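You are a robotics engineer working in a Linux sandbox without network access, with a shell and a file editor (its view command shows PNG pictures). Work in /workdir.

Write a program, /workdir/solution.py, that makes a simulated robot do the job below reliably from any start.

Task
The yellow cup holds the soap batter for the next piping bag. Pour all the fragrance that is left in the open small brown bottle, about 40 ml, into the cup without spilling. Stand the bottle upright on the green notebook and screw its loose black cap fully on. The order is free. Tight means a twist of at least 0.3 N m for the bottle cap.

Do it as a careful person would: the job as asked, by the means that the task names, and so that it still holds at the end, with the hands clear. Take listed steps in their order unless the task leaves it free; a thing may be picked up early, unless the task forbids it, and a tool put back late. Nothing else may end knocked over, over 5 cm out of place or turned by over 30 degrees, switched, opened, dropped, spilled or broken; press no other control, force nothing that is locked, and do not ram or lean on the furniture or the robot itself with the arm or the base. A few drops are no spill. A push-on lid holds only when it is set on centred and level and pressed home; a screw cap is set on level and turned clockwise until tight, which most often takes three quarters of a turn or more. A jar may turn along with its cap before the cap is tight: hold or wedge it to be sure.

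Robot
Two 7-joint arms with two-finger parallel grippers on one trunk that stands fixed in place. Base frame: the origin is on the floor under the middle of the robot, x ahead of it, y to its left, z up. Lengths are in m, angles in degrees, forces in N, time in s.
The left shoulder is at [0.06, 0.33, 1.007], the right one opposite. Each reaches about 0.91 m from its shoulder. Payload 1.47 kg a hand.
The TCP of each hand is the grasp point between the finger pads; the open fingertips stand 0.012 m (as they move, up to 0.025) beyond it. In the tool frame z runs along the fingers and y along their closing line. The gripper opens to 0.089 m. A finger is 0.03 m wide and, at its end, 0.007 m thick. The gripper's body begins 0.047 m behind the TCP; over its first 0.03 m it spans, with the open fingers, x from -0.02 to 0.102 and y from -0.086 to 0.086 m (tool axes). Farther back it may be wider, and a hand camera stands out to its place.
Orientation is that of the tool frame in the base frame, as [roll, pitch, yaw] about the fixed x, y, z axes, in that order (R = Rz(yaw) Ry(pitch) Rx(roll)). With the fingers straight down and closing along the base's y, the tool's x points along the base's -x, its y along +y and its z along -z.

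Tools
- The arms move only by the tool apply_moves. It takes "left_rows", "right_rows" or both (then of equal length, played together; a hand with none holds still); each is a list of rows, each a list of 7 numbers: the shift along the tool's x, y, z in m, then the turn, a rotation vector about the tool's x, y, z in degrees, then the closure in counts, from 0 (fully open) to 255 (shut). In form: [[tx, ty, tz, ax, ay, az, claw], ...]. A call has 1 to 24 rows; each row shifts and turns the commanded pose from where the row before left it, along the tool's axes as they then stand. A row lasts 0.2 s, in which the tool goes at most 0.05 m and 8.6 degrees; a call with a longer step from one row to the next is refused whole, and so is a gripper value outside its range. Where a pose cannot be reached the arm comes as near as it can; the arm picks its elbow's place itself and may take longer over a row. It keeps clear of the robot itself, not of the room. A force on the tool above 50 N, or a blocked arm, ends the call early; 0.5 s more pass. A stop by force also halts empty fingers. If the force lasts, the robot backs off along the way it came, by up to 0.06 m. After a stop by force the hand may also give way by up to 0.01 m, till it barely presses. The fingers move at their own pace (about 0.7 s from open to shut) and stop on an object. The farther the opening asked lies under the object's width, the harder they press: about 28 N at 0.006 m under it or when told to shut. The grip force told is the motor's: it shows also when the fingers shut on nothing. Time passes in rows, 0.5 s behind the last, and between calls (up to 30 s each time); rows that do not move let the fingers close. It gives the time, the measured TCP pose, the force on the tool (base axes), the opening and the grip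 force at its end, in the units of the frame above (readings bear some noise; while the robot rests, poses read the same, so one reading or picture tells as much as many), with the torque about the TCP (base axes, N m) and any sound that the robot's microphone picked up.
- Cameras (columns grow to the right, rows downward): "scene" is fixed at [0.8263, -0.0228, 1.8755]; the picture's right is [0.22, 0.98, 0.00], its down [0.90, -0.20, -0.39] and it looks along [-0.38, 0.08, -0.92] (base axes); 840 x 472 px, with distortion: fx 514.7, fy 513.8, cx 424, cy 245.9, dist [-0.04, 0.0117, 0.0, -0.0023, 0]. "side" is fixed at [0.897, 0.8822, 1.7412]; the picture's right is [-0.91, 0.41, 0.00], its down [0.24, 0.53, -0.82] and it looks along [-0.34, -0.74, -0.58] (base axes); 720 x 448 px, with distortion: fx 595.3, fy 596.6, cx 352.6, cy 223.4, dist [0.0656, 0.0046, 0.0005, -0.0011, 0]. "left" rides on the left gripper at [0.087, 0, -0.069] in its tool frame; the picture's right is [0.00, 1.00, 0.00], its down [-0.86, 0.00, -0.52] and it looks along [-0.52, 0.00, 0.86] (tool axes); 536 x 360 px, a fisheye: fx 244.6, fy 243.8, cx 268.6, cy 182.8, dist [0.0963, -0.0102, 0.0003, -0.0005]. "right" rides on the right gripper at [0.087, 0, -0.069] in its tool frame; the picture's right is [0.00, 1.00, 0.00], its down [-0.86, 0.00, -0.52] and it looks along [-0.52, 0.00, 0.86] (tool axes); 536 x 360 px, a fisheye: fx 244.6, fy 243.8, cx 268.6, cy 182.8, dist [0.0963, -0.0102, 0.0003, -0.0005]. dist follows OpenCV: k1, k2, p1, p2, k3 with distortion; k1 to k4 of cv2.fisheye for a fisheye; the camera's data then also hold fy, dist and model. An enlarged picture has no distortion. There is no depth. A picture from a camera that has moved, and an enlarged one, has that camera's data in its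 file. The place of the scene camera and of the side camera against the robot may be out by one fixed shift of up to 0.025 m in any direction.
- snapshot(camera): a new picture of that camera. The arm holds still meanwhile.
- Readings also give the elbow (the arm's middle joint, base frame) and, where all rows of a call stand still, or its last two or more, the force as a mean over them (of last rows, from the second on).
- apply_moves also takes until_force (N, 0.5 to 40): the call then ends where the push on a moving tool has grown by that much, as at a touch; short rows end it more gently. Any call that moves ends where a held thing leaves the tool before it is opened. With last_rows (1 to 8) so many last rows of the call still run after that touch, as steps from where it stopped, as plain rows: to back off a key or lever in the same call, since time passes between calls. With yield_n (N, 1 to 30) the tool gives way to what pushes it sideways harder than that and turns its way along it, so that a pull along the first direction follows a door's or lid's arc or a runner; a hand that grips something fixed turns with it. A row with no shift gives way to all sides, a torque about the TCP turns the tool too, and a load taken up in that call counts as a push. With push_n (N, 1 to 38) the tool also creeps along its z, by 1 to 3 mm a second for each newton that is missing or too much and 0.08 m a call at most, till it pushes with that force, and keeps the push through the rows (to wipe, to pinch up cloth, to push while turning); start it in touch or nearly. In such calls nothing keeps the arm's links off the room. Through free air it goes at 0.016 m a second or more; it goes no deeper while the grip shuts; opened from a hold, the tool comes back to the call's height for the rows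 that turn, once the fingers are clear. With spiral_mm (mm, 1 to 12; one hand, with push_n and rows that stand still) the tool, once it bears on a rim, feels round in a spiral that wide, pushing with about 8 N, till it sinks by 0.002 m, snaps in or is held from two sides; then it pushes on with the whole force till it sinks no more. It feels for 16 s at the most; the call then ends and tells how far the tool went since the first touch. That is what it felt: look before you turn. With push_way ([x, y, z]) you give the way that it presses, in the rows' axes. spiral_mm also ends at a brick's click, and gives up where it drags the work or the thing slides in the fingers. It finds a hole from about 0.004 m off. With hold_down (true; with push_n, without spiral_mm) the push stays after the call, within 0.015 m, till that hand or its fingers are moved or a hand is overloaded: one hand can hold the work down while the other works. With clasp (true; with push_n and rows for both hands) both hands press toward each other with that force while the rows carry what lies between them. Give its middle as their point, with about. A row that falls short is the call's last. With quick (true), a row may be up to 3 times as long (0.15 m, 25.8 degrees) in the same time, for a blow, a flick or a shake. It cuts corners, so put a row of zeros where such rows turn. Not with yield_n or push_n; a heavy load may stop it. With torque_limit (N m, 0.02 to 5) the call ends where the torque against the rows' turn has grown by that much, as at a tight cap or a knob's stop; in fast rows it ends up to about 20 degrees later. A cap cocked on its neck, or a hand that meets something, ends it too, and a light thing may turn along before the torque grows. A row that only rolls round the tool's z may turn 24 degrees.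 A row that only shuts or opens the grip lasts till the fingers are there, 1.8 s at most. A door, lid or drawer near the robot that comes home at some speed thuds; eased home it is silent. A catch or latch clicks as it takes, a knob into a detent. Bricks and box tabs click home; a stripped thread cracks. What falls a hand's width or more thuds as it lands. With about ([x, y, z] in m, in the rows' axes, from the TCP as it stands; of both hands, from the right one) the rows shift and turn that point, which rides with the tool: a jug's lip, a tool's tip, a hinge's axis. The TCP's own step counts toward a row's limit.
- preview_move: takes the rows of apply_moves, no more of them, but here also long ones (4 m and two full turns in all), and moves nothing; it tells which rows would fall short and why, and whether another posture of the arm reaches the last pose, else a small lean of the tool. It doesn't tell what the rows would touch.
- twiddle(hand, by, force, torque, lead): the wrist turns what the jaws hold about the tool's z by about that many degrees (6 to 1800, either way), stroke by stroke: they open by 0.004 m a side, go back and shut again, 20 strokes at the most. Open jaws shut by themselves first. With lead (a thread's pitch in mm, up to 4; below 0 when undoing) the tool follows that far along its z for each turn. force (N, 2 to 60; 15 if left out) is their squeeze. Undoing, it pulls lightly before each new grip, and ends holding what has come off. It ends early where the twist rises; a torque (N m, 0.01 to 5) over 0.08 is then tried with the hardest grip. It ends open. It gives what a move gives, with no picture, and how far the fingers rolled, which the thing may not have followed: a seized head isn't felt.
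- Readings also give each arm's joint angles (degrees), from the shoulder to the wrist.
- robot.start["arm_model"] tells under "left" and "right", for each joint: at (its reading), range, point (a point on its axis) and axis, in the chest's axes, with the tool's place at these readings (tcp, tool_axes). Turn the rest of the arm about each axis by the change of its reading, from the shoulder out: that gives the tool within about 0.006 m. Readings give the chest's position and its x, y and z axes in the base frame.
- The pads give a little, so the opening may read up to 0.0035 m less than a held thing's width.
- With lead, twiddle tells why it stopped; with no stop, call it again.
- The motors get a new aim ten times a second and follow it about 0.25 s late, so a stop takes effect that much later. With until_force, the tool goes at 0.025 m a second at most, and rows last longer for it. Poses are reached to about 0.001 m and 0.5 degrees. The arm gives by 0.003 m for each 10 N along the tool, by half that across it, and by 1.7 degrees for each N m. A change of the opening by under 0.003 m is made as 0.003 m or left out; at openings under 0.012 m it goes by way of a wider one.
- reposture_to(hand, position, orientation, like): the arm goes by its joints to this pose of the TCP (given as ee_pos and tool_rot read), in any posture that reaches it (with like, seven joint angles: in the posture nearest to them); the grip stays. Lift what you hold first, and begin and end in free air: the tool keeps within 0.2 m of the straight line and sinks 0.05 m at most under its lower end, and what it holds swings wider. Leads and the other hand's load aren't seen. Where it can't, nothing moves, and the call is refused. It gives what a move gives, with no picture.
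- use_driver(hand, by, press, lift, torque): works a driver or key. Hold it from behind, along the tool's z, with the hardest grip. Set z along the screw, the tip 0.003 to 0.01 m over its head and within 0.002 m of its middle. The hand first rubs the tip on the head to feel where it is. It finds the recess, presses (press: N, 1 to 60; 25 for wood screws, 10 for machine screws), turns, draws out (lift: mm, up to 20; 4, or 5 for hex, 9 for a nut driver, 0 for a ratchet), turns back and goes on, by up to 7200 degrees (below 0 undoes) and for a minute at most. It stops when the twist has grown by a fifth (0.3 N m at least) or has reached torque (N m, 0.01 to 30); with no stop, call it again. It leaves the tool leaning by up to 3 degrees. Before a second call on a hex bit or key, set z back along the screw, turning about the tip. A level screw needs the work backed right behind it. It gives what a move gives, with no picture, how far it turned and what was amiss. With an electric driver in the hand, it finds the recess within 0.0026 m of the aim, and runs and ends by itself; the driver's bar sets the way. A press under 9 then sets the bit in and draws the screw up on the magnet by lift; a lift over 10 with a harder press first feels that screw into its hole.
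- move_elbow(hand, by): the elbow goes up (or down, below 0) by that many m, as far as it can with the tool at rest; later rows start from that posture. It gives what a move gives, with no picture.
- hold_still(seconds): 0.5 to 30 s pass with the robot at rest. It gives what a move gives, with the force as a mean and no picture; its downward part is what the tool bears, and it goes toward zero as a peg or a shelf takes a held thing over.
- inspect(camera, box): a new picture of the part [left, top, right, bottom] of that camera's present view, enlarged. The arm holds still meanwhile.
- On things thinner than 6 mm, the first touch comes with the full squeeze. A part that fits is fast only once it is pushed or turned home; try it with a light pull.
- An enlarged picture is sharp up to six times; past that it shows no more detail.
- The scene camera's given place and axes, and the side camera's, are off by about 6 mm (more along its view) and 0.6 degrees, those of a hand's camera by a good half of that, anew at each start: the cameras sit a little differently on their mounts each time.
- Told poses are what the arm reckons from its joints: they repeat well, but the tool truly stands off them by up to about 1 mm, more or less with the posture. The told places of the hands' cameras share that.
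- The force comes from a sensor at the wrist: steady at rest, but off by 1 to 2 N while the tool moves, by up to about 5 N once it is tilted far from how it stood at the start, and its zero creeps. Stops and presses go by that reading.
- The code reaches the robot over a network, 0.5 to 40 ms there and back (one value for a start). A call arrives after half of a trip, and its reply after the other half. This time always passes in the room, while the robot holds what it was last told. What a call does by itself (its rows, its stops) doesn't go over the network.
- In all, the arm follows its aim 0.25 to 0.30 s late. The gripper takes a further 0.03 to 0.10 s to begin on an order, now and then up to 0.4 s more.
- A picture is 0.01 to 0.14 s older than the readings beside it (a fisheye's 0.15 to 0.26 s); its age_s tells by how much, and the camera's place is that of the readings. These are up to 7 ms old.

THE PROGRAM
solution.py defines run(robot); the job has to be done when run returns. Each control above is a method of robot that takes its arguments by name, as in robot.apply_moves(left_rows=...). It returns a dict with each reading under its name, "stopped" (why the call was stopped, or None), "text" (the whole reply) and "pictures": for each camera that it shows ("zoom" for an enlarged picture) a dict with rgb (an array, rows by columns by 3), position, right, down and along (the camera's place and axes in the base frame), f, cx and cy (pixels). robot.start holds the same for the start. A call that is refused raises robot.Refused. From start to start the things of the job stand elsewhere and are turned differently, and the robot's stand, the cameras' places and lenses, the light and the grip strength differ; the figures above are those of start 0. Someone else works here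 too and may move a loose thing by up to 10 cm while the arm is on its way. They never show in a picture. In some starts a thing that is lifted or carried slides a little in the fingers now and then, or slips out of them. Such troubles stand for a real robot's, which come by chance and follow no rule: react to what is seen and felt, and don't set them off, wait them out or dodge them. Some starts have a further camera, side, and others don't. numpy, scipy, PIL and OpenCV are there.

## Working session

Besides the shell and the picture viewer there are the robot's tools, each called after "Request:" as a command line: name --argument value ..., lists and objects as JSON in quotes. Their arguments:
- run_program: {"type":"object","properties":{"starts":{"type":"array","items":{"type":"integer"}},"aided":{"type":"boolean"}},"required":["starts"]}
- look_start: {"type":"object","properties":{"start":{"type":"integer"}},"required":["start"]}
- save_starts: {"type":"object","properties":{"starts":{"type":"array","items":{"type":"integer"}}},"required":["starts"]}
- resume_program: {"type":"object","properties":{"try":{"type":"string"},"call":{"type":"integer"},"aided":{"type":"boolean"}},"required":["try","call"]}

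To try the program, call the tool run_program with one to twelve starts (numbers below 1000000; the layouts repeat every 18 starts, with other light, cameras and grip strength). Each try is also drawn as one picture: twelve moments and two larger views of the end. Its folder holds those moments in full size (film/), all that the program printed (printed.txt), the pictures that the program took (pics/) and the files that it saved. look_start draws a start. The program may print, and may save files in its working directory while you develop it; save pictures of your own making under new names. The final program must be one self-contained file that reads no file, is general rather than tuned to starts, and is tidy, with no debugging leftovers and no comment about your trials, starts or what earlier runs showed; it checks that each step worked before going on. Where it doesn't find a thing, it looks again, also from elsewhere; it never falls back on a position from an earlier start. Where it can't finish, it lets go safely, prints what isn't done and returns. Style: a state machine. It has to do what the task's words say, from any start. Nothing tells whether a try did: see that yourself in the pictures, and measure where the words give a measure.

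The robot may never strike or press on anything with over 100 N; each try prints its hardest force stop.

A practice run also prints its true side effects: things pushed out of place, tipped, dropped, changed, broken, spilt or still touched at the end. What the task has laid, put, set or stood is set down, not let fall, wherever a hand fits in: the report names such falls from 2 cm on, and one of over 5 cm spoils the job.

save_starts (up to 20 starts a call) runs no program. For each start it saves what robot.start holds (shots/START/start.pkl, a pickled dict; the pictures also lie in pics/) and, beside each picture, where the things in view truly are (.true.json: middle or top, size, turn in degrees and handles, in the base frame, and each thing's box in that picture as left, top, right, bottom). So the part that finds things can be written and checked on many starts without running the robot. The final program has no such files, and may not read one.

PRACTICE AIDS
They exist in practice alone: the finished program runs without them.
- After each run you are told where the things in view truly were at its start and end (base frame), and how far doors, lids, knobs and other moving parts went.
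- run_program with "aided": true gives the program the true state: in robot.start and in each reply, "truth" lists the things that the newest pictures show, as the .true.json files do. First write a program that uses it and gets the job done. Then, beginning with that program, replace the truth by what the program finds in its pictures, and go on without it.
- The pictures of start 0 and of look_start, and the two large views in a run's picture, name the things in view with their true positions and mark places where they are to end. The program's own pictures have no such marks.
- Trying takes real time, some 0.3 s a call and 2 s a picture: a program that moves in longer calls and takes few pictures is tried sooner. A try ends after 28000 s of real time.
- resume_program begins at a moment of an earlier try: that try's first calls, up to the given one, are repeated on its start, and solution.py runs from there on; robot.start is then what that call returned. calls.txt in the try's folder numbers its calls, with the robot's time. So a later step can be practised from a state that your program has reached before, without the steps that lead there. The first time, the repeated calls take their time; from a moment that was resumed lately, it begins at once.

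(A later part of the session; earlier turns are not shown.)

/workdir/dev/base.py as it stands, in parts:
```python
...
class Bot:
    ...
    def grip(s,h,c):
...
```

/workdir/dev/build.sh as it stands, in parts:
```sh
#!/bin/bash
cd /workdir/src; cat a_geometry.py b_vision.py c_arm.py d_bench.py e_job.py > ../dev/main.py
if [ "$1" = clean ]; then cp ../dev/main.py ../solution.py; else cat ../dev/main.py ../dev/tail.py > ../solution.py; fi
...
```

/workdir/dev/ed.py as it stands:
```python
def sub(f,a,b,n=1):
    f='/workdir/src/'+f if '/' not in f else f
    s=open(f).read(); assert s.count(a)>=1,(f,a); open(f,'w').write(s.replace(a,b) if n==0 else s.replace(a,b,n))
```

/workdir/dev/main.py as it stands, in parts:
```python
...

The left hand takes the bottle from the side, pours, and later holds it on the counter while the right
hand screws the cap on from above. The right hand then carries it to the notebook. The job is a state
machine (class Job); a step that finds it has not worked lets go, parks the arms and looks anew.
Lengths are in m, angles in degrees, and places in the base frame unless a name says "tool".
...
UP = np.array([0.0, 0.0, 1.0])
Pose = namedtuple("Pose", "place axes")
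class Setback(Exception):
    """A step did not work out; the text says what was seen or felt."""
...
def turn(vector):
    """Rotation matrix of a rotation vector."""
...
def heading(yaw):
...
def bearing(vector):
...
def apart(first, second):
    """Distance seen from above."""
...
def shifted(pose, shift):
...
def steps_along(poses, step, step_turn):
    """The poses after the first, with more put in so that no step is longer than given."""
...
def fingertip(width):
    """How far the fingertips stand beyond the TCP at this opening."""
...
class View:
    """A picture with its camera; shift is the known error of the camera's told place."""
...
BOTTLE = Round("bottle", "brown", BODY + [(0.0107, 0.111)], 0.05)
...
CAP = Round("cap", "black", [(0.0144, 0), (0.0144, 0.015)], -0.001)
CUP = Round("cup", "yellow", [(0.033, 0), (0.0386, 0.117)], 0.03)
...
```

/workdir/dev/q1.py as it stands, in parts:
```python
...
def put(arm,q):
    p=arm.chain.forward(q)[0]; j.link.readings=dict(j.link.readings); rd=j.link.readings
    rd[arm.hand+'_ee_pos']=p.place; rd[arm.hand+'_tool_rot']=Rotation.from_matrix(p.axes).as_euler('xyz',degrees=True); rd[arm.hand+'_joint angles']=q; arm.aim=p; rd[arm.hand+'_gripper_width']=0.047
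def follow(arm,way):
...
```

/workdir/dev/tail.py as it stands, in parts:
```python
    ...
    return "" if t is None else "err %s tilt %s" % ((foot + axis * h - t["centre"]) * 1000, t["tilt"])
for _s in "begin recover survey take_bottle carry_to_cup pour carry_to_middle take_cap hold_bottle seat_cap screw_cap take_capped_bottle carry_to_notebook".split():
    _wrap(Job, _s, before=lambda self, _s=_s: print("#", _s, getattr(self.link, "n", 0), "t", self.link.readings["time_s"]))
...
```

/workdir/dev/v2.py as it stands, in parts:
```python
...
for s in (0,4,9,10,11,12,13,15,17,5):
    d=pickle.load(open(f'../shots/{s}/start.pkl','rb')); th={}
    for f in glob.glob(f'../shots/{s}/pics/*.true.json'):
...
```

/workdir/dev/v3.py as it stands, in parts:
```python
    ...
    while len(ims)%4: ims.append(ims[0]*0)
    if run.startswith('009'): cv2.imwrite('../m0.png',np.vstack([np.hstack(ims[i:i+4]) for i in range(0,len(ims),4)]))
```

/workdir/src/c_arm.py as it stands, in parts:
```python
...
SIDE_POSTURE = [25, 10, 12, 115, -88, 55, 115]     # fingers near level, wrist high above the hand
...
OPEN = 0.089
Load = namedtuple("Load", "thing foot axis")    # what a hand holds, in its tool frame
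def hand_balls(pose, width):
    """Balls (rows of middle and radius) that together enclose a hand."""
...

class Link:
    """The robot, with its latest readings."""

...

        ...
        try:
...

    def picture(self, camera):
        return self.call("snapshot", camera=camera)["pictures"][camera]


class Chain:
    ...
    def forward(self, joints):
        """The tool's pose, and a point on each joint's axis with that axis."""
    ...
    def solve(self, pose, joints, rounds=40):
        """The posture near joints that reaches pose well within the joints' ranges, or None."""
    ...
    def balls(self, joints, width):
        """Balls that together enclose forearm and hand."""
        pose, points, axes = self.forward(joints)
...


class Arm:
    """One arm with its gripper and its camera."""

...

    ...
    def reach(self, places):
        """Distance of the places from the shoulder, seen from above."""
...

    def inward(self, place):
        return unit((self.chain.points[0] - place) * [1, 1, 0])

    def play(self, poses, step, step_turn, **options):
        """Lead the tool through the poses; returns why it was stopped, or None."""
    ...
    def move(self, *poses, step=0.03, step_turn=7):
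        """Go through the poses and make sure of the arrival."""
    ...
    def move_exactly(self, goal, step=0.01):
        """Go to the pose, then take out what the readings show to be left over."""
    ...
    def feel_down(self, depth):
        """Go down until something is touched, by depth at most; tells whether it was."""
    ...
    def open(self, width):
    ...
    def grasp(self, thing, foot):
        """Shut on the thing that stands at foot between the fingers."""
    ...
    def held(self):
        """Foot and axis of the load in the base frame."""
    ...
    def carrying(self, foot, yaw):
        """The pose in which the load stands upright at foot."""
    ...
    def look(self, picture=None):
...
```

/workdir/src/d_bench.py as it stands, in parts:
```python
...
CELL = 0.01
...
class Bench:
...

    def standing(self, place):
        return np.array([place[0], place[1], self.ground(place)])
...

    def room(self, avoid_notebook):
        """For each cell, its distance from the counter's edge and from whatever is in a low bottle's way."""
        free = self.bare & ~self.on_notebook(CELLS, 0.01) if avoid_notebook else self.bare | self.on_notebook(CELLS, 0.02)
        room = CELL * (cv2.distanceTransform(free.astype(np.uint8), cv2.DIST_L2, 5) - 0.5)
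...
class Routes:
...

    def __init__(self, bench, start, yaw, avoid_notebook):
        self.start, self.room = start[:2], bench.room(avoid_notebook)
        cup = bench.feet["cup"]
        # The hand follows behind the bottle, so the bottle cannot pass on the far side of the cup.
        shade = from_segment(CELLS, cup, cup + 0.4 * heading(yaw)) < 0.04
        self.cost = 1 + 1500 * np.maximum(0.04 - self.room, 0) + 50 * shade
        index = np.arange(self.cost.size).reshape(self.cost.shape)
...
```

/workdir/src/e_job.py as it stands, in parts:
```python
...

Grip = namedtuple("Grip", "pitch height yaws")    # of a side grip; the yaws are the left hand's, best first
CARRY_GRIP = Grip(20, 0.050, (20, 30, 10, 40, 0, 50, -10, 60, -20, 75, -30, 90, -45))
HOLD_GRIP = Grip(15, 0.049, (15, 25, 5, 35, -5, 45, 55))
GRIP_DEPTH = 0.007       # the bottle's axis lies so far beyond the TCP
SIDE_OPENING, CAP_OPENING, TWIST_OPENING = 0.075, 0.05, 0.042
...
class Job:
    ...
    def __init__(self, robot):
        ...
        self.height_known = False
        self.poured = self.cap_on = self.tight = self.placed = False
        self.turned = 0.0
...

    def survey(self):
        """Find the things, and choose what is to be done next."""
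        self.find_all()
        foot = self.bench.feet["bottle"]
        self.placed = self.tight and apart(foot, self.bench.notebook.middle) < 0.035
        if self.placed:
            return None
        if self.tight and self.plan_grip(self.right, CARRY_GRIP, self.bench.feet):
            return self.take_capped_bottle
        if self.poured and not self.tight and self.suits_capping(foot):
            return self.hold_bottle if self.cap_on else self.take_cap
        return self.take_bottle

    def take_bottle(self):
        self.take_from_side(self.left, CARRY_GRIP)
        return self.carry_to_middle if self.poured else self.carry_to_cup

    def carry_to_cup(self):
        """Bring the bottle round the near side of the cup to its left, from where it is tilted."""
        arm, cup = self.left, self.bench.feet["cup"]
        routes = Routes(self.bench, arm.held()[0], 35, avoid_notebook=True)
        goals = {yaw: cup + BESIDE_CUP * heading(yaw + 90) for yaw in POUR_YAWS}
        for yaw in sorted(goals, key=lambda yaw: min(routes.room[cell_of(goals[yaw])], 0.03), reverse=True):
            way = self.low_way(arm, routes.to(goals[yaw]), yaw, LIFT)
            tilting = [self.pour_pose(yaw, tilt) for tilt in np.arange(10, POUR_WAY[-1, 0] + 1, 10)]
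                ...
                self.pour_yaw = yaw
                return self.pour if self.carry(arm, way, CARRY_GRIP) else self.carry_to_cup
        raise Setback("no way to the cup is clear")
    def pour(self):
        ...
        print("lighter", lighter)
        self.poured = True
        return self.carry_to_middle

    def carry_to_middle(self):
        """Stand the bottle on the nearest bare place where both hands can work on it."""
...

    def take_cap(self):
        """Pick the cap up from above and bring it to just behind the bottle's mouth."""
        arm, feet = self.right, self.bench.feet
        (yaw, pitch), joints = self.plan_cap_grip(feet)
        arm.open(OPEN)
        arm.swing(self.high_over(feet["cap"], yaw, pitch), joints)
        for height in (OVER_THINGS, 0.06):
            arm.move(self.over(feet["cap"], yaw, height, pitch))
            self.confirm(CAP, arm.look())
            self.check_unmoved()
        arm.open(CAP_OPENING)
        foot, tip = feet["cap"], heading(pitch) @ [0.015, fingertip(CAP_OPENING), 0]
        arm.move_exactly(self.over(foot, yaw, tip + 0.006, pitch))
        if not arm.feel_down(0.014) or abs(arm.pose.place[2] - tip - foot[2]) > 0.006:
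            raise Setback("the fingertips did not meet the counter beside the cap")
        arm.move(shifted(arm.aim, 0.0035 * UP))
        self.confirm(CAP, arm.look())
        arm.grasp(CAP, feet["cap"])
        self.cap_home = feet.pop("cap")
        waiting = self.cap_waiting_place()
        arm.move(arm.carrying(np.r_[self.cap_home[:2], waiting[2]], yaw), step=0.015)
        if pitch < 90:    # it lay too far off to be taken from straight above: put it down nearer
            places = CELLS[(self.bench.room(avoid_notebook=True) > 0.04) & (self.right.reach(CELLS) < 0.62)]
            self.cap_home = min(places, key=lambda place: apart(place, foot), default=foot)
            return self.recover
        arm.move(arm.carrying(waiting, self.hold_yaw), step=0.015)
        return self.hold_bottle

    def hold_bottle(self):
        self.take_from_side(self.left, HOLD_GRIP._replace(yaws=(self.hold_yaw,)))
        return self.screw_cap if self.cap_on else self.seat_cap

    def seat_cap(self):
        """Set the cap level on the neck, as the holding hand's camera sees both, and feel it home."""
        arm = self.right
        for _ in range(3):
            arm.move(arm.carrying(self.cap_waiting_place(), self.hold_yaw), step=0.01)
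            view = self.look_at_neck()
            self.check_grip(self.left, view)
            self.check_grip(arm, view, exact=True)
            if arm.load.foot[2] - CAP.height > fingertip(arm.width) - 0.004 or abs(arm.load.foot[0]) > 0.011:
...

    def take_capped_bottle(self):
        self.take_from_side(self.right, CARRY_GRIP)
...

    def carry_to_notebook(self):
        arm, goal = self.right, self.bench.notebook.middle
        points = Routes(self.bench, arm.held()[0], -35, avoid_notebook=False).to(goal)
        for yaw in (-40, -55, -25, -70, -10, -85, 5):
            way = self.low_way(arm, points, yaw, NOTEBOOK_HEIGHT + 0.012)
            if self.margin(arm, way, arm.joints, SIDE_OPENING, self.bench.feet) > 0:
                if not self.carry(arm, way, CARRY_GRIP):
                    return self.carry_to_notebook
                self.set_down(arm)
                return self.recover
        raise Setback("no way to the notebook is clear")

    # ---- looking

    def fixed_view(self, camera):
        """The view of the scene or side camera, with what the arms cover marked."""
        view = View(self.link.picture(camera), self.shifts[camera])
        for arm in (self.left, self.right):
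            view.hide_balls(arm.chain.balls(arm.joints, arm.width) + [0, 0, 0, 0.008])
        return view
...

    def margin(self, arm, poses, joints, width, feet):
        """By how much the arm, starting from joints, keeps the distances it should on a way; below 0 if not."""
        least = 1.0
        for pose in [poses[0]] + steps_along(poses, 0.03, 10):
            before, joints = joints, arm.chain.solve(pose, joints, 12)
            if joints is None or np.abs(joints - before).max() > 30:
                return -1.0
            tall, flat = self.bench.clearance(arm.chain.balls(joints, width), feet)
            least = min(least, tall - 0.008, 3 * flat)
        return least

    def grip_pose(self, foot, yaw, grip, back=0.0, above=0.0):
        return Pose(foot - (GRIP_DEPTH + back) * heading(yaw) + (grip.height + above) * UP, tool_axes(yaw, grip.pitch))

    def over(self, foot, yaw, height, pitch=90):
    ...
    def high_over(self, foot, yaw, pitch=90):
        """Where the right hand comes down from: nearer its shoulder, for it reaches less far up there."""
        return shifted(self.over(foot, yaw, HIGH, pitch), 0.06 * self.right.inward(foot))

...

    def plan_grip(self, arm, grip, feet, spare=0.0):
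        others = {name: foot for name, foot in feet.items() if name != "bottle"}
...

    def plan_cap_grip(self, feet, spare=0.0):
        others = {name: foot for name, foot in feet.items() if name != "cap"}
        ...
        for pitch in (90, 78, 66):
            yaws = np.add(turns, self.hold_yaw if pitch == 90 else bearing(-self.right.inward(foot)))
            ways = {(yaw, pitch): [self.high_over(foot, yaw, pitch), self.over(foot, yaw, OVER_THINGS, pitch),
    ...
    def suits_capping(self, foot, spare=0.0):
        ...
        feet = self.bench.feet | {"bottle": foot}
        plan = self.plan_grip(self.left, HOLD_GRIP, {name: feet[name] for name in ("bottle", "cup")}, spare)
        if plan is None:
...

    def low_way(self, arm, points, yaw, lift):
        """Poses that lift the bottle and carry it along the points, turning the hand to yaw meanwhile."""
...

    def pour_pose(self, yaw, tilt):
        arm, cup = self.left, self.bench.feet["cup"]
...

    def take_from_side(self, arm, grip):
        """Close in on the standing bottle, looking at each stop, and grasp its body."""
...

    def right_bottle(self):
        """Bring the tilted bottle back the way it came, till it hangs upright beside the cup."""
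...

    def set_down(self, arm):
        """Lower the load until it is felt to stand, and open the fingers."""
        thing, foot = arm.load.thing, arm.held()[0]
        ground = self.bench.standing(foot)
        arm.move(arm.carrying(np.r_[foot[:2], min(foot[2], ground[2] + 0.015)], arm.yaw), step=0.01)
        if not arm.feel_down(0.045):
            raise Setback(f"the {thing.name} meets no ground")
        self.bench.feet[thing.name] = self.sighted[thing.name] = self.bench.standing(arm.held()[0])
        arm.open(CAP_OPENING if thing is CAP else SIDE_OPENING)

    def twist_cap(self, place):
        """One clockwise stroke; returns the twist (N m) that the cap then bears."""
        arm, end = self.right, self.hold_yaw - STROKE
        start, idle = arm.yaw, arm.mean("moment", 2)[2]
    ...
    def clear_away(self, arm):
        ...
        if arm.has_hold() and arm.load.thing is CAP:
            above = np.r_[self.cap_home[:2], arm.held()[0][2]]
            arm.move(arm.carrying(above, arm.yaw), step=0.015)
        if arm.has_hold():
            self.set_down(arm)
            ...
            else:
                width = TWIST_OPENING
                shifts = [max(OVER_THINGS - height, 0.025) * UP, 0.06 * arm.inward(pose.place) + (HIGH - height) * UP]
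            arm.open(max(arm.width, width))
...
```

```bash
cd /workdir; cp -r src src_v1; cd dev; python - <<'E'
from ed import sub
import re
f='/workdir/src/e_job.py'
def between(a,b,new,f=f):
    s=open(f).read(); i=s.index(a); k=s.index(b,i); open(f,'w').write(s[:i]+new+s[k:])
between('Grip = namedtuple','GRIP_DEPTH','''# A side grip. Its yaws, best first, count from the bottle's bearing as seen from the shoulder; the hand
# starts its approach turned about the shoulder by aside, to pass under the other arm.
Grip = namedtuple("Grip", "pitch height yaws aside")
CARRY_GRIP = Grip(20, 0.050, (45, 55, 35, 65, 25, 75, 90, 105, 15), 0)
HOLD_GRIP = Grip(15, 0.049, (28, 35, 22, 42, 50, 15, 60), 20)
''')
between('    def survey','    def carry_to_cup','''    def survey(self):
        """Find the things, and choose what is to be done next."""
        self.find_all()
        bench, foot = self.bench, self.bench.feet["bottle"]
        self.placed = self.poured and bench.on_notebook(foot, -BOTTLE.radius)
        if self.tight and self.placed and (self.centred or apart(foot, bench.notebook.middle) < 0.03):
            return None
        if self.placed and not self.tight and self.suits_capping(foot):
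            return self.hold_bottle if self.cap_on else self.take_cap
        return self.take_bottle

    def take_bottle(self):
        self.take_from_side(CARRY_GRIP)
        del self.bench.feet["bottle"]
        return self.carry_to_notebook if self.poured else self.carry_to_cup

''')
sub(f,'Routes(self.bench, arm.held()[0], 35, avoid_notebook=True)\n        goals','Routes(self.bench, arm.held()[0])\n        goals')
sub(f,'self.low_way(arm, routes.to(goals[yaw]), yaw, LIFT)','self.low_way(routes.to(goals[yaw]), yaw)')
sub(f,'self.carry(arm, way, CARRY_GRIP) else self.carry_to_cup','self.carry(way) else self.carry_to_cup')
sub(f,'''        self.poured = True
        return self.carry_to_middle''','''        self.poured = True
        return self.carry_to_notebook''')
between('    def carry_to_middle','    def take_cap','''    def carry_to_notebook(self):
        """Stand the bottle on the notebook, as near its middle as leaves both hands room to cap it."""
        arm, bench = self.left, self.bench
        routes, middle = Routes(bench, arm.held()[0]), bench.notebook.middle
        goals = [middle + out * heading(angle) for out in (0, 0.02, 0.04, 0.055, 0.07)
                 for angle in range(0, 360 if out else 1, 30)]
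        for goal in goals:
            if bench.on_notebook(goal, -0.032) and (self.tight or self.suits_capping(goal, spare=0.006)):
                for yaw in arm.outward(goal) + np.array([35, 45, 25]):
                    way = self.low_way(routes.to(goal), yaw)
                    if self.margin(arm, way, arm.joints, SIDE_OPENING, bench.feet) > 0:
                        if not self.carry(way):
                            return self.carry_to_notebook
                        self.set_down(arm)
                        self.centred = self.tight
                        return self.recover
        raise Setback("no way to the notebook is clear")

''')
between('    def take_cap','    def seat_cap','''    def take_cap(self):
        """Pick the cap up from above."""
        arm, feet = self.right, self.bench.feet
        (yaw, pitch), joints = self.plan_cap_grip(feet)
        arm.open(OPEN)
        arm.swing(self.high_over(feet["cap"], yaw, pitch), joints)
        for height in (OVER_THINGS, 0.06):
            arm.move(self.over(feet["cap"], yaw, height, pitch))
            self.confirm(CAP, arm.look())
            self.check_unmoved()
        arm.open(CAP_OPENING)
        foot, tip = feet["cap"], heading(pitch) @ [0.015, fingertip(CAP_OPENING), 0]
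        arm.move_exactly(self.over(foot, yaw, tip + 0.006, pitch))
        if not arm.feel_down(0.014) or abs(arm.pose.place[2] - tip - foot[2]) > 0.006:
            raise Setback("the fingertips did not meet the ground beside the cap")
        arm.move(shifted(arm.aim, 0.0035 * UP))
        self.confirm(CAP, arm.look())
        arm.grasp(CAP, feet["cap"])
        self.cap_home = feet.pop("cap")
        return self.carry_cap if pitch == 90 else self.fetch_cap

    def fetch_cap(self):
        """Put a cap that lay too far off to be taken from straight above down nearer."""
        arm, bench = self.right, self.bench
        places = CELLS[(bench.room() > 0.04) & bench.level(CELLS) & (arm.reach(CELLS) < 0.62)]
        self.cap_home = min(places, key=lambda place: apart(place, self.cap_home), default=self.cap_home)
        return self.recover

    def carry_cap(self):
        """Bring the cap to just behind the bottle's mouth, low for as far as there is room."""
        arm, home, waiting = self.right, self.cap_home, self.cap_waiting_place()
        low, near = self.bench.notebook.middle[2] + 0.012, waiting + 0.14 * heading(bearing(home - waiting))
        way = [arm.carrying(np.r_[home[:2], low], arm.yaw), arm.carrying(np.r_[near[:2], low], self.hold_yaw),
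               arm.carrying(near, self.hold_yaw)]
        if apart(home, waiting) < 0.17 or self.margin(arm, way, arm.joints, arm.width, self.bench.feet) < 0:
            way = [arm.carrying(np.r_[home[:2], waiting[2]], arm.yaw)]
        arm.move(*way, arm.carrying(waiting, self.hold_yaw), step=0.015)
        return self.hold_bottle

    def hold_bottle(self):
        self.take_from_side(HOLD_GRIP, self.hold_yaw)
        return self.screw_cap if self.cap_on else self.seat_cap

''')
between('    def take_capped_bottle','    # ---- looking','')
sub(f,'self.poured = self.cap_on = self.tight = self.placed = False','self.poured = self.cap_on = self.tight = self.placed = self.centred = False')
between('    def margin','    def grip_pose','''    def margin(self, arm, poses, joints, width, feet):
        """By how much the arm, starting from joints, keeps the distances it should on a way; below 0 if not."""
        other = self.right if arm is self.left else self.left
        least, others = 1.0, other.chain.balls(other.joints, other.width)
        for pose in [poses[0]] + steps_along(poses, 0.03, 10):
            before, joints = joints, arm.chain.solve(pose, joints, 12)
            if joints is None or np.abs(joints - before).max() > 30:
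                return -1.0
            balls = arm.chain.balls(joints, width)
            tall, flat = self.bench.clearance(balls, feet)
            least = min(least, tall - 0.008, 3 * flat, gap_between(balls, others))
        return least

''')
between('    def plan_grip','    def plan_cap_grip','''    def approach(self, foot, yaw, grip):
        """The stops on the way to a side grip, the last of them the grip's own pose."""
        first, *others = [self.grip_pose(foot, yaw, grip, *stop) for stop in APPROACH]
        shoulder, swing = self.left.chain.points[0], turn(grip.aside * UP)
        return [Pose(shoulder + swing @ (first.place - shoulder), swing @ first.axes), *others]

    def plan_grip(self, foot, grip, feet, spare=0.0, yaw=None):
        yaws = np.add(grip.yaws, self.left.outward(foot)) if yaw is None else [yaw]
        ways = {yaw: self.approach(foot, yaw, grip) for yaw in yaws}
        others = {name: foot for name, foot in feet.items() if name != "bottle"}
        return self.best_plan(self.left, ways, SIDE_POSTURE, SIDE_OPENING, others, spare)

''')
sub(f,'bearing(-self.right.inward(foot))','self.right.outward(foot)')
sub(f,'return shifted(self.over(foot, yaw, HIGH, pitch), 0.06 * self.right.inward(foot))','return shifted(self.over(foot, yaw, HIGH, pitch), -0.06 * heading(self.right.outward(foot)))')
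sub(f,'''shifts = [max(OVER_THINGS - height, 0.025) * UP, 0.06 * arm.inward(pose.place) + (HIGH - height) * UP]''','''shifts = [max(OVER_THINGS - height, 0.025) * UP, 0.06 * back + (HIGH - height) * UP]''')
sub(f,'''                width = TWIST_OPENING
''','''                width, back = TWIST_OPENING, -heading(arm.outward(pose.place))
''')
sub(f,'''plan = self.plan_grip(self.left, HOLD_GRIP, {name: feet[name] for name in ("bottle", "cup")}, spare)''','''plan = self.plan_grip(foot, HOLD_GRIP, {"cup": feet["cup"]}, spare)''')
between('    def low_way','    def pour_pose','''    def low_way(self, points, yaw):
        """Poses that lift the bottle and carry it along the points, turning the hand to yaw meanwhile."""
        feet = np.c_[points, self.bench.ground(points, 0.05) + LIFT]
        return list(map(self.left.carrying, feet, np.linspace(self.left.yaw, yaw, len(feet))))

''')
between('    def take_from_side','    def right_bottle','''    def take_from_side(self, grip, yaw=None):
        """Close in on the standing bottle with the left hand, looking at each stop, and grasp its body."""
        arm, bench, views = self.left, self.bench, []
        plan = self.plan_grip(bench.feet["bottle"], grip, bench.feet, yaw=yaw)
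        if plan is None:
            raise Setback("the left hand has no clear way to the bottle")
        yaw, joints = plan
        arm.open(OPEN)
        for stop in range(len(APPROACH)):
            pose = self.approach(bench.feet["bottle"], yaw, grip)[stop]
            if stop == 0:
                arm.swing(pose, joints)
            else:
                arm.open(SIDE_OPENING)
                arm.move(pose, step=0.015)
            views.append(self.look_at_neck() if self.right.load else arm.look())
            self.confirm(self.bottle, views[-1])
            cup = CUP.near(views[-1], bench.feet["cup"])
            if cup and cup.seen > 0.8:
                bench.feet["cup"] = cup.foot
            if stop < 2:
                self.check_unmoved()
            if stop == 1 and not self.height_known:
                self.measure_height(views)
        self.close_on_bottle(yaw, grip)

    def close_on_bottle(self, yaw, grip):
        foot = self.bench.feet["bottle"]
        self.left.move_exactly(self.grip_pose(foot, yaw, grip))
        self.left.grasp(self.bottle, foot)

    def carry(self, way):
        """Follow a low way in short legs; False if the bottle slid or a thing moved, so that it needs a new plan."""
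        arm, ideal = self.left, self.grip_pose(np.zeros(3), 0, CARRY_GRIP)
        for leg in np.array_split(np.arange(len(way)), 1 + len(way) // 9):
            arm.move(*[way[i] for i in leg], step=0.014)
            self.check_grip(arm, arm.look())
            if np.linalg.norm(arm.load.foot + ideal.axes.T @ ideal.place) > 0.007:
                self.set_down(arm)
                self.confirm(self.bottle, arm.look())
                self.close_on_bottle(arm.yaw, CARRY_GRIP)
                del self.bench.feet["bottle"]
                return False
            if self.moved_things():
                return False
        return True

''')
between('    def set_down','    def twist_cap','''    def set_down(self, arm):
        """Lower the load until it is felt to stand, and open the fingers; not on the notebook's edge, though."""
        bench, thing, foot = self.bench, arm.load.thing, arm.held()[0]
        if not bench.level(foot):
            foot[:2] = min(CELLS[bench.level(CELLS) & (bench.room() > 0.02)], key=lambda place: apart(place, foot))
            arm.move(arm.carrying(foot, arm.yaw), step=0.014)
        arm.move(arm.carrying(np.r_[foot[:2], min(foot[2], bench.ground(foot) + 0.015)], arm.yaw), step=0.01)
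        if not arm.feel_down(0.045):
            raise Setback(f"the {thing.name} meets no ground")
        bench.feet[thing.name] = self.sighted[thing.name] = bench.standing(arm.held()[0])
        arm.open(CAP_OPENING if thing is CAP else SIDE_OPENING)

''')
sub(f,'''            above = np.r_[self.cap_home[:2], arm.held()[0][2]]
            arm.move(arm.carrying(above, arm.yaw), step=0.015)
''','''            feet = [np.r_[foot[:2], self.cap_waiting_place()[2]] for foot in (arm.held()[0], self.cap_home)]
            arm.move(*[arm.carrying(foot, arm.yaw) for foot in feet], step=0.015)
''')
g='/workdir/src/c_arm.py'
between('    def inward','    def play','''    def outward(self, place):
        """Bearing of the place from the shoulder."""
        return bearing(place - self.chain.points[0])

''',g)
sub(g,'''class Link:''','''def gap_between(balls, others):
    distances = np.linalg.norm(balls[:, None, :3] - others[:, :3], axis=2)
    return np.min(distances - balls[:, 3:] - others[:, 3])


class Link:''')
between('        """Balls that together enclose forearm','class Arm','''        """Balls that together enclose arm and hand."""
        pose, points, axes = self.forward(joints)
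        shoulder, elbow, wrist = points[[0, 3, 4]]
        links = [[*start + (end - start) * share, 0.06]
                 for start, end in ((shoulder, elbow), (elbow, wrist)) for share in (0, 0.25, 0.5, 0.75)]
        links += [[*wrist + axes[5] * reach, 0.05] for reach in (-0.05, 0, 0.05)]
        return np.vstack([links, hand_balls(pose, width)])


''',g)
g='/workdir/src/d_bench.py'
sub(g,'''    def standing(''','''    def level(self, points):
        """At which points a thing would stand wholly on the notebook or wholly beside it."""
        return self.on_notebook(points, -0.03) | ~self.on_notebook(points, 0.035)

    def standing(''')
sub(g,'def room(self, avoid_notebook):','def room(self):')
sub(g,'free = self.bare & ~self.on_notebook(CELLS, 0.01) if avoid_notebook else self.bare | self.on_notebook(CELLS, 0.02)','free = self.bare | self.on_notebook(CELLS, 0.02)')
sub(g,'def __init__(self, bench, start, yaw, avoid_notebook):','def __init__(self, bench, start):')
sub(g,'bench.room(avoid_notebook)','bench.room()')
sub(g,'heading(yaw)) < 0.04','heading(35)) < 0.04')
sub(g,'+ 50 * shade','+ 50 * shade + 3 * ~bench.level(CELLS)')
sub('a_geometry.py','''The left hand takes the bottle from the side, pours, and later holds it on the counter while the right
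hand screws the cap on from above. The right hand then carries it to the notebook. The job is a state
machine (class Job); a step that finds it has not worked lets go, parks the arms and looks anew.''','''The left hand takes the bottle from the side, pours, stands it on the notebook and holds it there while
the right hand screws the cap on from above. The job is a state machine (class Job); after a step that
finds it has not worked, the hands let go, the arms are parked and the things are looked for anew.''')
sub('/workdir/dev/tail.py','carry_to_middle take_cap hold_bottle seat_cap screw_cap take_capped_bottle','take_cap fetch_cap carry_cap hold_bottle seat_cap screw_cap')
E
./build.sh; cat > p1.py <<'E'
# offline planning check
from main import *
import pickle,json,glob,time,sys
np.set_printoptions(precision=3,suppress=True)
class R:
    Refused=KeyError
    def __init__(s,st): s.start=st
ims=[]
for s in range(18):
    st=pickle.load(open(f'../shots/{s}/start.pkl','rb')); j=Job(R(st)); t0=time.time(); j.begin()
    j.views=lambda: (View(st['pictures'][c],j.shifts.get(c,0)) for c in ('scene','side','left') if c in st['pictures'])
    j.find_all(); b=j.bench; out='%d'%s; t1=time.time()
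    def put(arm,q,w=0.047):
        p=arm.chain.forward(q)[0]; j.link.readings=dict(j.link.readings); rd=j.link.readings
        rd[arm.hand+'_ee_pos']=p.place; rd[arm.hand+'_tool_rot']=Rotation.from_matrix(p.axes).as_euler('xyz',degrees=True); rd[arm.hand+'_joint angles']=q; arm.aim=p; rd[arm.hand+'_gripper_width']=w
    def follow(arm,way,w=0.047):
        q=arm.joints
        for p in steps_along([arm.aim]+way,0.02,7): q=arm.chain.solve(p,q)
        put(arm,q,w)
    for a in (j.left,j.right): a.swing=lambda p,q,a=a: put(a,q); a.open=lambda w:0; j.park(a)
    def take(grip,yaw=None):
        arm=j.left; f=b.feet['bottle']; yaw,q=j.plan_grip(f,grip,b.feet,yaw=yaw); put(arm,q); way=j.approach(f,yaw,grip); m=j.margin(arm,way,q,SIDE_OPENING,{'cup':b.feet['cup']}); follow(arm,way)
        p=arm.pose; arm.load=Load(BOTTLE,p.axes.T@(f-p.place),p.axes.T@UP); return '%.0f m%.0f'%(yaw,m*1000)
    im=cv2.resize(np.dstack([np.where(b.bare,230,90).astype(np.uint8)]*3),None,fx=4,fy=4,interpolation=0)
    px=lambda p:tuple(np.int32((np.array(p[:2])-CELLS[0,0])/CELL*4+2)[::-1].tolist())
    for n,r in(('cup',15),('cap',6),('bottle',10)): cv2.circle(im,px(b.feet[n]),r,(0,150,255),-1)
    def carry(way):
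        arm=j.left; follow(arm,way); cv2.polylines(im,[np.int32([px(w.place+w.axes@arm.load.foot) for w in way])],False,(255,0,0),1); global out; out+=' [yaw %.0f len %.2f]'%(arm.yaw,sum(apart(a.place,c.place) for a,c in zip(way,way[1:]))); return True
    j.carry=carry
    def down(arm): b.feet['bottle']=b.standing(arm.held()[0])
    j.set_down=down
    try:
        out+=' grip '+take(CARRY_GRIP); del b.feet['bottle']; j.carry_to_cup(); j.poured=True; j.carry_to_notebook(); j.park(j.left)
        (yaw,pitch),q=j.plan_cap_grip(b.feet); out+=' off %.3f cap %.0f %d'%(apart(b.feet['bottle'],b.notebook.middle),yaw,pitch); cv2.circle(im,px(b.feet['bottle']),10,(255,0,0),1)
        a=j.right; put(a,q); f=j.cap_home=b.feet.pop('cap'); follow(a,[j.over(f,yaw,0.025)],0.029); p=a.pose; a.load=Load(CAP,p.axes.T@(f-p.place),p.axes.T@UP)
        def mv(*w,**k): follow(a,list(w),0.029); global out; out+=' n%d'%len(w)
        a.move=mv; j.carry_cap(); out+=' hold '+take(HOLD_GRIP,j.hold_yaw)
        g=[]
        for d in (35,0,-43):
            follow(a,[j.over(b.feet['bottle'],j.hold_yaw+d,0.126)],0.042); g.append(gap_between(a.chain.balls(a.joints,0.042),j.left.chain.balls(j.left.joints,0.047)))
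        out+=' %s q7 %.0f'%(np.array(g),a.joints[6])
    except (Setback,TypeError) as e: out+=' FAIL '+str(e)
    print(out,'%.1f %.1fs'%(t1-t0,time.time()-t1)); cv2.putText(im,str(s),(5,20),0,0.7,(0,0,255),2); ims.append(im)
ims+=[ims[0]*0]*2
cv2.imwrite('../m0.png',np.vstack([np.hstack(ims[i:i+4]) for i in range(0,20,4)]))
E
python p1.py
```

```text
1319 ../dev/main.py
0 grip 21 m61 [yaw 55 len 0.36] [yaw -6 len 0.42] off 0.000 cap -13 90 n4 hold -13 m52 [0.009 0.022 0.005] q7 69 1.4 0.4s
1 grip 34 m14 [yaw 55 len 0.23] [yaw -22 len 0.58] off 0.000 cap -29 90 n4 hold -29 m52 [0.01  0.023 0.005] q7 70 1.3 0.4s
2 grip 19 m61 [yaw 55 len 0.36] [yaw -12 len 0.63] off 0.000 cap -19 90 n4 hold -19 m52 [0.01  0.022 0.005] q7 69 1.4 0.2s
3 grip 23 m61 [yaw 55 len 0.41] [yaw -15 len 0.63] off 0.000 cap -22 90 n4 hold -22 m52 [0.01  0.022 0.005] q7 76 1.5 0.2s
4 grip 16 m22 [yaw 55 len 0.29] [yaw -21 len 0.55] off 0.000 cap -28 90 n4 hold -28 m30 [0.01  0.022 0.005] q7 74 1.8 0.4s
5 grip 18 m61 [yaw 55 len 0.27] [yaw -10 len 0.45] off 0.000 cap -17 90 n2 hold -17 m30 [0.009 0.022 0.005] q7 81 1.3 0.2s
6 grip 25 m61 [yaw 55 len 0.39] [yaw -11 len 0.65] off 0.000 cap -18 90 n4 hold -18 m52 [0.009 0.022 0.005] q7 82 1.4 0.2s
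7 grip 20 m61 [yaw 55 len 0.35] [yaw -17 len 0.72] off 0.000 cap -24 90 n4 hold -24 m52 [0.01  0.022 0.005] q7 67 1.7 0.2s
8 grip 27 m54 [yaw 55 len 0.28] [yaw -15 len 0.63] off 0.000 cap -22 90 n4 hold -22 m30 [0.01  0.022 0.005] q7 75 1.2 0.2s
9 grip 18 m61 [yaw 55 len 0.30] [yaw -17 len 0.66] off 0.000 cap -24 90 n4 hold -24 m30 [0.01  0.022 0.005] q7 68 1.6 0.2s
10 grip 16 m61 [yaw 55 len 0.40] [yaw -18 len 0.62] off 0.000 cap -25 90 n4 hold -25 m52 [0.009 0.022 0.005] q7 88 1.7 0.2s
11 grip 20 m61 [yaw 55 len 0.30] [yaw -17 len 0.60] off 0.000 cap -24 90 n4 hold -24 m52 [0.01  0.022 0.005] q7 69 1.3 0.3s
12 grip 17 m61 [yaw 55 len 0.30] [yaw -13 len 0.59] off 0.000 cap -20 90 n4 hold -20 m52 [0.009 0.022 0.005] q7 71 1.5 0.2s
13 grip 25 m47 [yaw 55 len 0.36] [yaw -11 len 0.55] off 0.000 cap -18 90 n4 hold -18 m52 [0.01  0.022 0.005] q7 63 1.3 0.4s
14 grip 14 m61 [yaw 55 len 0.30] [yaw -16 len 0.55] off 0.000 cap -23 90 n4 hold -23 m30 [0.01  0.022 0.005] q7 68 1.3 0.4s
15 grip 23 m61 [yaw 55 len 0.28] [yaw -14 len 0.59] off 0.000 cap -21 90 n4 hold -21 m52 [0.01  0.022 0.005] q7 71 1.4 0.3s
16 grip 18 m30 [yaw 55 len 0.33] [yaw -20 len 0.56] off 0.000 cap -27 90 n4 hold -27 m30 [0.01  0.022 0.005] q7 75 1.2 0.3s
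17 grip 9 m61 [yaw 55 len 0.30] [yaw -13 len 0.45] off 0.000 cap -20 90 n4 hold -20 m30 [0.009 0.022 0.005] q7 74 1.3 0.3s
```

Request:
run_program --starts '[1]' --aided true

```text
start 1: the program ran to its end; ended at 254 s after 244 calls; force stops 0; side effects: none; picture: runs/017_start1/film.png
truly, at the start (base frame, m): fragrance bottle middle [0.587, 0.013, 0.956], turned 63.0 degrees; plastic cup middle [0.602, 0.108, 0.959], turned -22.0 degrees; notebook middle [0.498, -0.361, 0.906], turned -28.0 degrees; bottle cap middle [0.5, -0.05, 0.908], turned -90.0 degrees
truly, at the end (base frame, m): fragrance bottle middle [0.517, 0.17, 0.956], turned 84.0 degrees; plastic cup middle [0.602, 0.108, 0.959], turned -22.0 degrees; notebook middle [0.498, -0.361, 0.906], turned -28.0 degrees; teaspoon middle [0.58, -0.57, 0.907], turned -15.0 degrees; silicone spatula middle [0.537, -0.68, 0.904], turned -6.0 degrees
truly, parts that move: yellow clip bar turns from 0 (shut) to 60 (open) degrees: 52 at the start, 52 to 52 on the way, 52 at the end; tare key slides from 0 (shut) to 2 (open) mm: -0 at the start, -0 to -0 on the way, -0 at the end; yellow clip hook turns from 0 (shut) to 20 (open) degrees: -0 at the start, -0 to -0 on the way, -0 at the end
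rr [ 0.0  0.9 -0.8] tilt 35 cup err [ 0.2 -0.3 -0.9] t w 0.0467
  grip l [-44.9  -0.0  23.9] err [-0.8  1.3 -0.5] tilt 60 cup err [ 0.7  1.6 -0.9] t w 0.0467
  grip l [-44.9  -0.0  23.9] err [-0.1  1.3 -0.2] tilt 76 cup err [ 0.0  3.0 -0.9] t w 0.0467
  grip l [-44.9  -0.0  23.9] err [-0.2  1.0 -0.1] tilt 92 cup err [ 1.0  4.5 -0.9] t w 0.0467
  grip l [-44.9  -0.0  23.9] err [-0.5  1.6  0.1] tilt 106 cup err [ 1.0  4.5 -0.9] t w 0.0467
pour: the bottle does not show between the left fingers
# recover 71 t 86.5
  feel True z 0.9491 foot 0.8987
  down {'cup': [603, 113, 899], 'cap': [500, -54, 899], 'bottle': [518, 170, 899]}
# survey 79 t 98.7
# take_bottle 86 t 105.5
  confirm bottle err [ 0.3  0.2 -0.9] tilt 0
take_bottle: the bottle is gone from its place
# recover 91 t 109.4
# survey 94 t 114.2
# take_bottle 101 t 119.2
  confirm bottle err [ 0.2 -0.1 -0.9] tilt 0
take_bottle: the bottle is gone from its place
# recover 106 t 123.2
# survey 109 t 128.0
# take_bottle 116 t 133.9
  confirm bottle err [ 0.4  0.2 -0.9] tilt 0
take_bottle: the bottle is gone from its place
# recover 121 t 137.9
# survey 124 t 142.6
# take_bottle 131 t 147.9
  confirm bottle err [ 0.2  0.1 -0.9] tilt 0
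take_bottle: the bottle is gone from its place
# recover 136 t 151.9
# survey 139 t 156.6
# take_bottle 146 t 161.8
  confirm bottle err [ 0.2  0.3 -0.9] tilt 0
take_bottle: the bottle is gone from its place
# recover 151 t 165.8
# survey 154 t 170.6
# take_bottle 161 t 175.7
  confirm bottle err [ 0.3 -0.1 -0.9] tilt 0
take_bottle: the bottle is gone from its place
# recover 166 t 178.9
# survey 169 t 183.6
# take_bottle 176 t 190.2
  confirm bottle err [ 0.3  0.2 -0.9] tilt 0
take_bottle: the bottle is gone from its place
# recover 181 t 194.2
# survey 184 t 198.1
# take_bottle 191 t 203.3
  confirm bottle err [ 0.4  0.4 -0.9] tilt 0
take_bottle: the bottle is gone from its place
# recover 196 t 206.5
# survey 199 t 209.8
# take_bottle 206 t 215.0
  confirm bottle err [ 0.2 -0.1 -0.9] tilt 0
take_bottle: the bottle is gone from its place
# recover 211 t 219.0
# survey 214 t 222.9
# take_bottle 221 t 229.6
  confirm bottle err [ 0.3 -0.0 -0.9] tilt 0
take_bottle: the bottle is gone from its place
# recover 226 t 232.8
# survey 229 t 237.5
# take_bottle 236 t 244.9
  confirm bottle err [ 0.2  0.3 -0.9] tilt 0
take_bottle: the bottle is gone from its place
# recover 241 t 248.9
Not done: pouring the fragrance; screwing the cap tight; standing the bottle on the notebook.
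cpu 12
```

```bash
cd /workdir; head -40 runs/017_start1/printed.txt; ls runs/017_start1/pics | head -60 | tr '\n' ' '; cat dev/cal.py; cat dev/sheet.py
```

```text
# begin 0 t 0.0
# recover 0 t 0.0
# survey 4 t 12.4
# take_bottle 11 t 18.9
  confirm bottle err [-0.7 -0.1  0.0] tilt 0
  confirm bottle err [-0.7 -0.2  0.0] tilt 0
  height 0.8991 True [-0.4  0.5 -6.0] 0.92
  confirm bottle err [ 0.7  0.6 -0.9] tilt 0
# carry_to_cup 29 t 37.1
  grip l [-44.9  -0.0  23.9] err [ 0.9 -0.1 -0.6] tilt 0 cup err [ 0.2 -0.3 -0.9] t w 0.0467
# carry_to_cup 33 t 40.5
  grip l [-44.9  -0.0  23.9] err [ 0.6 -0.3 -1.3] tilt 0 cup err [ 0.2 -0.3 -0.9] t w 0.0467
# carry_to_cup 37 t 43.9
  grip l [-44.9  -0.0  23.9] err [ 0.9 -0.3 -0.6] tilt 0 cup err [ 0.2 -0.3 -0.9] t w 0.0467
  grip l [-44.9  -0.0  23.9] err [ 0.8 -0.3 -1.6] tilt 0 cup err [ 0.2 -0.3 -0.9] t w 0.0467
# pour 45 t 49.4
  grip l [-44.9  -0.0  23.9] err [ 0.0  0.9 -0.8] tilt 35 cup err [ 0.2 -0.3 -0.9] t w 0.0467
  grip l [-44.9  -0.0  23.9] err [-0.8  1.3 -0.5] tilt 60 cup err [ 0.7  1.6 -0.9] t w 0.0467
  grip l [-44.9  -0.0  23.9] err [-0.1  1.3 -0.2] tilt 76 cup err [ 0.0  3.0 -0.9] t w 0.0467
  grip l [-44.9  -0.0  23.9] err [-0.2  1.0 -0.1] tilt 92 cup err [ 1.0  4.5 -0.9] t w 0.0467
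  grip l [-44.9  -0.0  23.9] err [-0.5  1.6  0.1] tilt 106 cup err [ 1.0  4.5 -0.9] t w 0.0467
pour: the bottle does not show between the left fingers
# recover 71 t 86.5
  feel True z 0.9491 foot 0.8987
  down {'cup': [603, 113, 899], 'cap': [500, -54, 899], 'bottle': [518, 170, 899]}
# survey 79 t 98.7
# take_bottle 86 t 105.5
  confirm bottle err [ 0.3  0.2 -0.9] tilt 0
take_bottle: the bottle is gone from its place
# recover 91 t 109.4
# survey 94 t 114.2
# take_bottle 101 t 119.2
  confirm bottle err [ 0.2 -0.1 -0.9] tilt 0
take_bottle: the bottle is gone from its place
# recover 106 t 123.2
# survey 109 t 128.0
# take_bottle 116 t 133.9
  confirm bottle err [ 0.4  0.2 -0.9] tilt 0
take_bottle: the bottle is gone from its place
# recover 121 t 137.9
000_left.json 000_left.png 000_right.json 000_right.png 000_scene.json 000_scene.png 000_side.json 000_side.png 007_scene.json 007_scene.png 008_side.json 008_side.png 011_left.json 011_left.png 019_left.json 019_left.png 020_scene.json 020_scene.png 024_left.json 024_left.png 025_scene.json 025_scene.png 029_left.json 029_left.png 038_left.json 038_left.png 039_scene.json 039_scene.png 042_left.json 042_left.png 043_scene.json 043_scene.png 046_left.json 046_left.png 047_scene.json 047_scene.png 050_left.json 050_left.png 051_scene.json 051_scene.png 061_left.json 061_left.png 065_left.json 065_left.png 068_left.json 068_left.png 072_left.json 072_left.png 076_left.json 076_left.png 079_left.json 079_left.png 093_scene.json 093_scene.png 094_side.json 094_side.png 097_left.json 097_left.png 105_left.json 105_left.png import sys,pickle,glob
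exec(open('../src/a_geometry.py').read()); exec(open('../src/b_vision.py').read())
np.set_printoptions(precision=4, suppress=True, linewidth=160)
def rpose(o,h): return Pose(np.array(o[h+'_ee_pos']),Rotation.from_euler('xyz',o[h+'_tool_rot'],degrees=True).as_matrix())
def draw(v,pts,k=3,box=None,col=(0,0,255),im=None):
    if im is None:
        im=np.clip(255*(v.rgb[:,:,::-1]/255.)**0.6,0,255).astype(np.uint8); im[v.hidden>0]=im[v.hidden>0]*0.8+[40,0,0]
        im=cv2.resize(im,None,fx=k,fy=k,interpolation=cv2.INTER_CUBIC)
    for u in v.project(pts): cv2.circle(im,tuple(np.int32((u+0.5)*k)),1,col,-1)
    return im



if __name__=='__main__':
    L=pickle.load(open('../runs/015_start15/log.pkl','rb')); ims=[]
    for i in (2,11,13,15,19):
        tag,h,rd,o=L[i]; T={t['name']:np.array([*t['centre'][:2],0.9]) for t in o['truth']}
        v=View(list(o['pictures'].values())[0],0); v.hide_gripper(rpose(rd,h),rd[h+'_gripper_width']); im=None
        for n,p in (('fragrance bottle',BP),('bottle cap',CP),('plastic cup',UPf)):
            if n in T: im=draw(v,Round(p).outline(T[n],UP,v.eye)[0],2,im=im)
        ims.append(im)
    cv2.imwrite('../m0.png',np.vstack([np.hstack(ims[:2]),np.hstack(ims[3:5])]))
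import sys,glob,re
from base import *
run=sorted(glob.glob('../runs/%s*'%sys.argv[1]))[-1]; pat=sys.argv[2]; cols=int(sys.argv[3]) if len(sys.argv)>3 else 4
W=int(sys.argv[4]) if len(sys.argv)>4 else 450
L=pickle.load(open(run+'/log.pkl','rb')); ims=[]
for tag,o in L:
    if not re.match(pat,tag): continue
    for pic in o['pictures'].values():
        im=pic['rgb'][:,:,::-1].copy(); im=np.clip(255*(im/255.)**0.75,0,255).astype(np.uint8)
        H=int(W*0.67); s=min(W/im.shape[1],H/im.shape[0]); im=cv2.resize(im,None,fx=s,fy=s,interpolation=cv2.INTER_AREA)
        c=np.zeros((H,W,3),np.uint8); c[:im.shape[0],:im.shape[1]]=im[:H,:W]
        cv2.putText(c,tag,(5,20),0,0.6,(0,0,255),2); ims.append(c)
while len(ims)%cols: ims.append(ims[0]*0)
cv2.imwrite('../m0.png',np.vstack([np.hstack(ims[i:i+cols]) for i in range(0,len(ims),cols)]))
```

View /workdir/runs/017_start1/film.png

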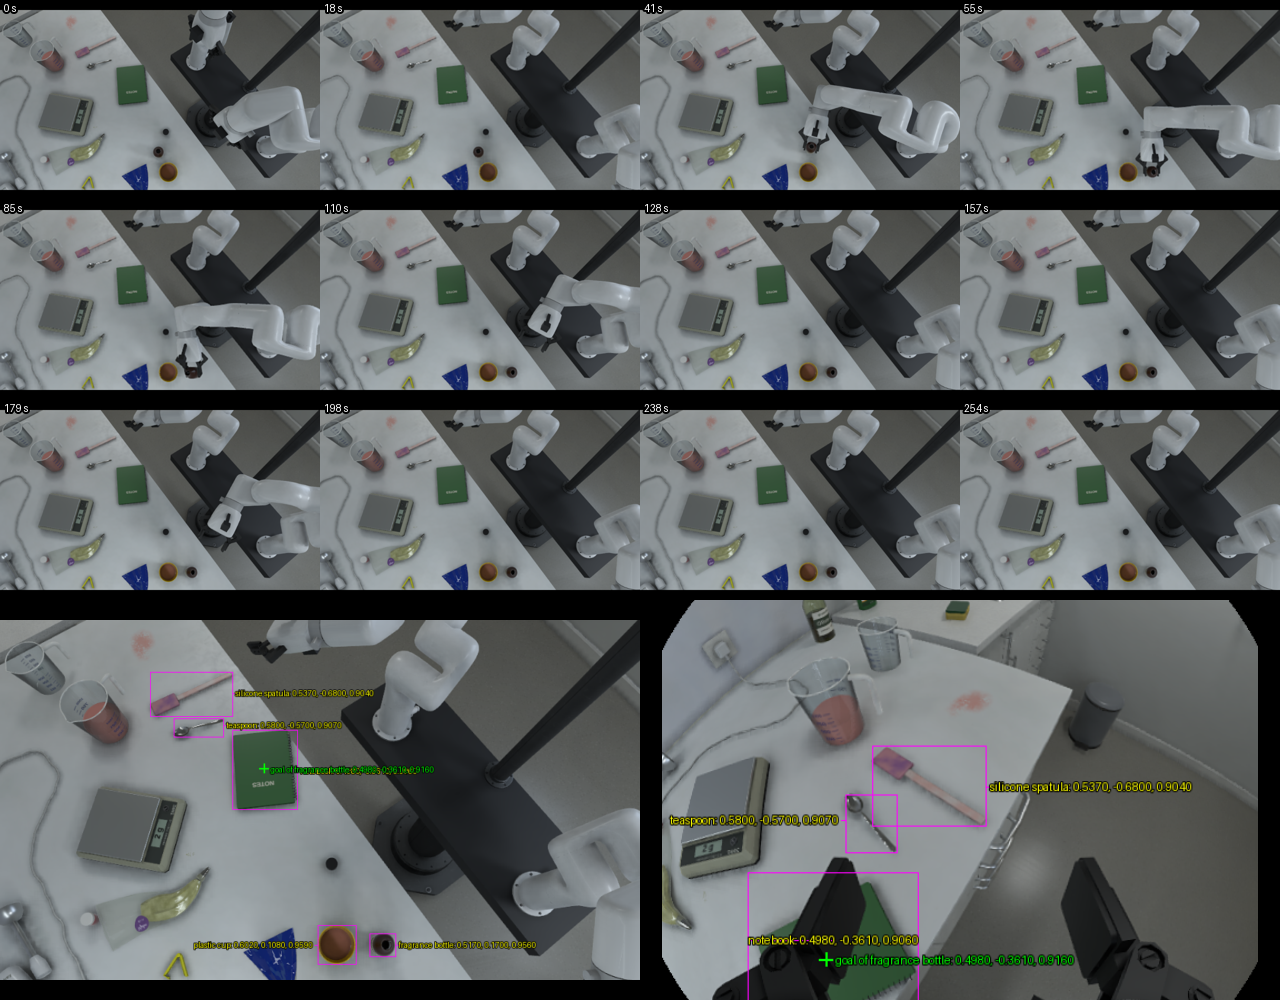

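```bash
cd /workdir/dev; cat > sh.py <<'E'
# contact sheet of logged snapshots: sh.py run calls(comma or a-b[:camera]) [cols] [W]
import sys,glob,pickle,numpy as np,cv2
run=sorted(glob.glob('../runs/%s*'%sys.argv[1]))[-1]; cols=int(sys.argv[3]) if len(sys.argv)>3 else 3
W=int(sys.argv[4]) if len(sys.argv)>4 else 536
def want(n,c):
    for p in sys.argv[2].split(','):
        p,*cam=p.split(':'); a,*b=p.split('-')
        if int(a)<=n<=int(b[0] if b else a) and (not cam or cam[0]==c): return True
L=pickle.load(open(run+'/log.pkl','rb')); ims=[]
for n,c,rd,o in L:
    if not want(n,c): continue
    for pic in o['pictures'].values():
        im=pic['rgb'][:,:,::-1].copy(); im=np.clip(255*(im/255.)**0.7,0,255).astype(np.uint8)
        H=int(W*0.67); s=min(W/im.shape[1],H/im.shape[0]); im=cv2.resize(im,None,fx=s,fy=s,interpolation=cv2.INTER_AREA)
        k=np.zeros((H,W,3),np.uint8); k[:im.shape[0],:im.shape[1]]=im[:H,:W]
        cv2.putText(k,'%d %s'%(n,c),(5,20),0,0.6,(0,0,255),2); ims.append(k)
while len(ims)%cols: ims.append(ims[0]*0)
cv2.imwrite('../m0.png',np.vstack([np.hstack(ims[i:i+cols]) for i in range(0,len(ims),cols)]))
E
python sh.py 017 32-33,36-37,50-71:left,72 3
```

```text
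(no output)
```

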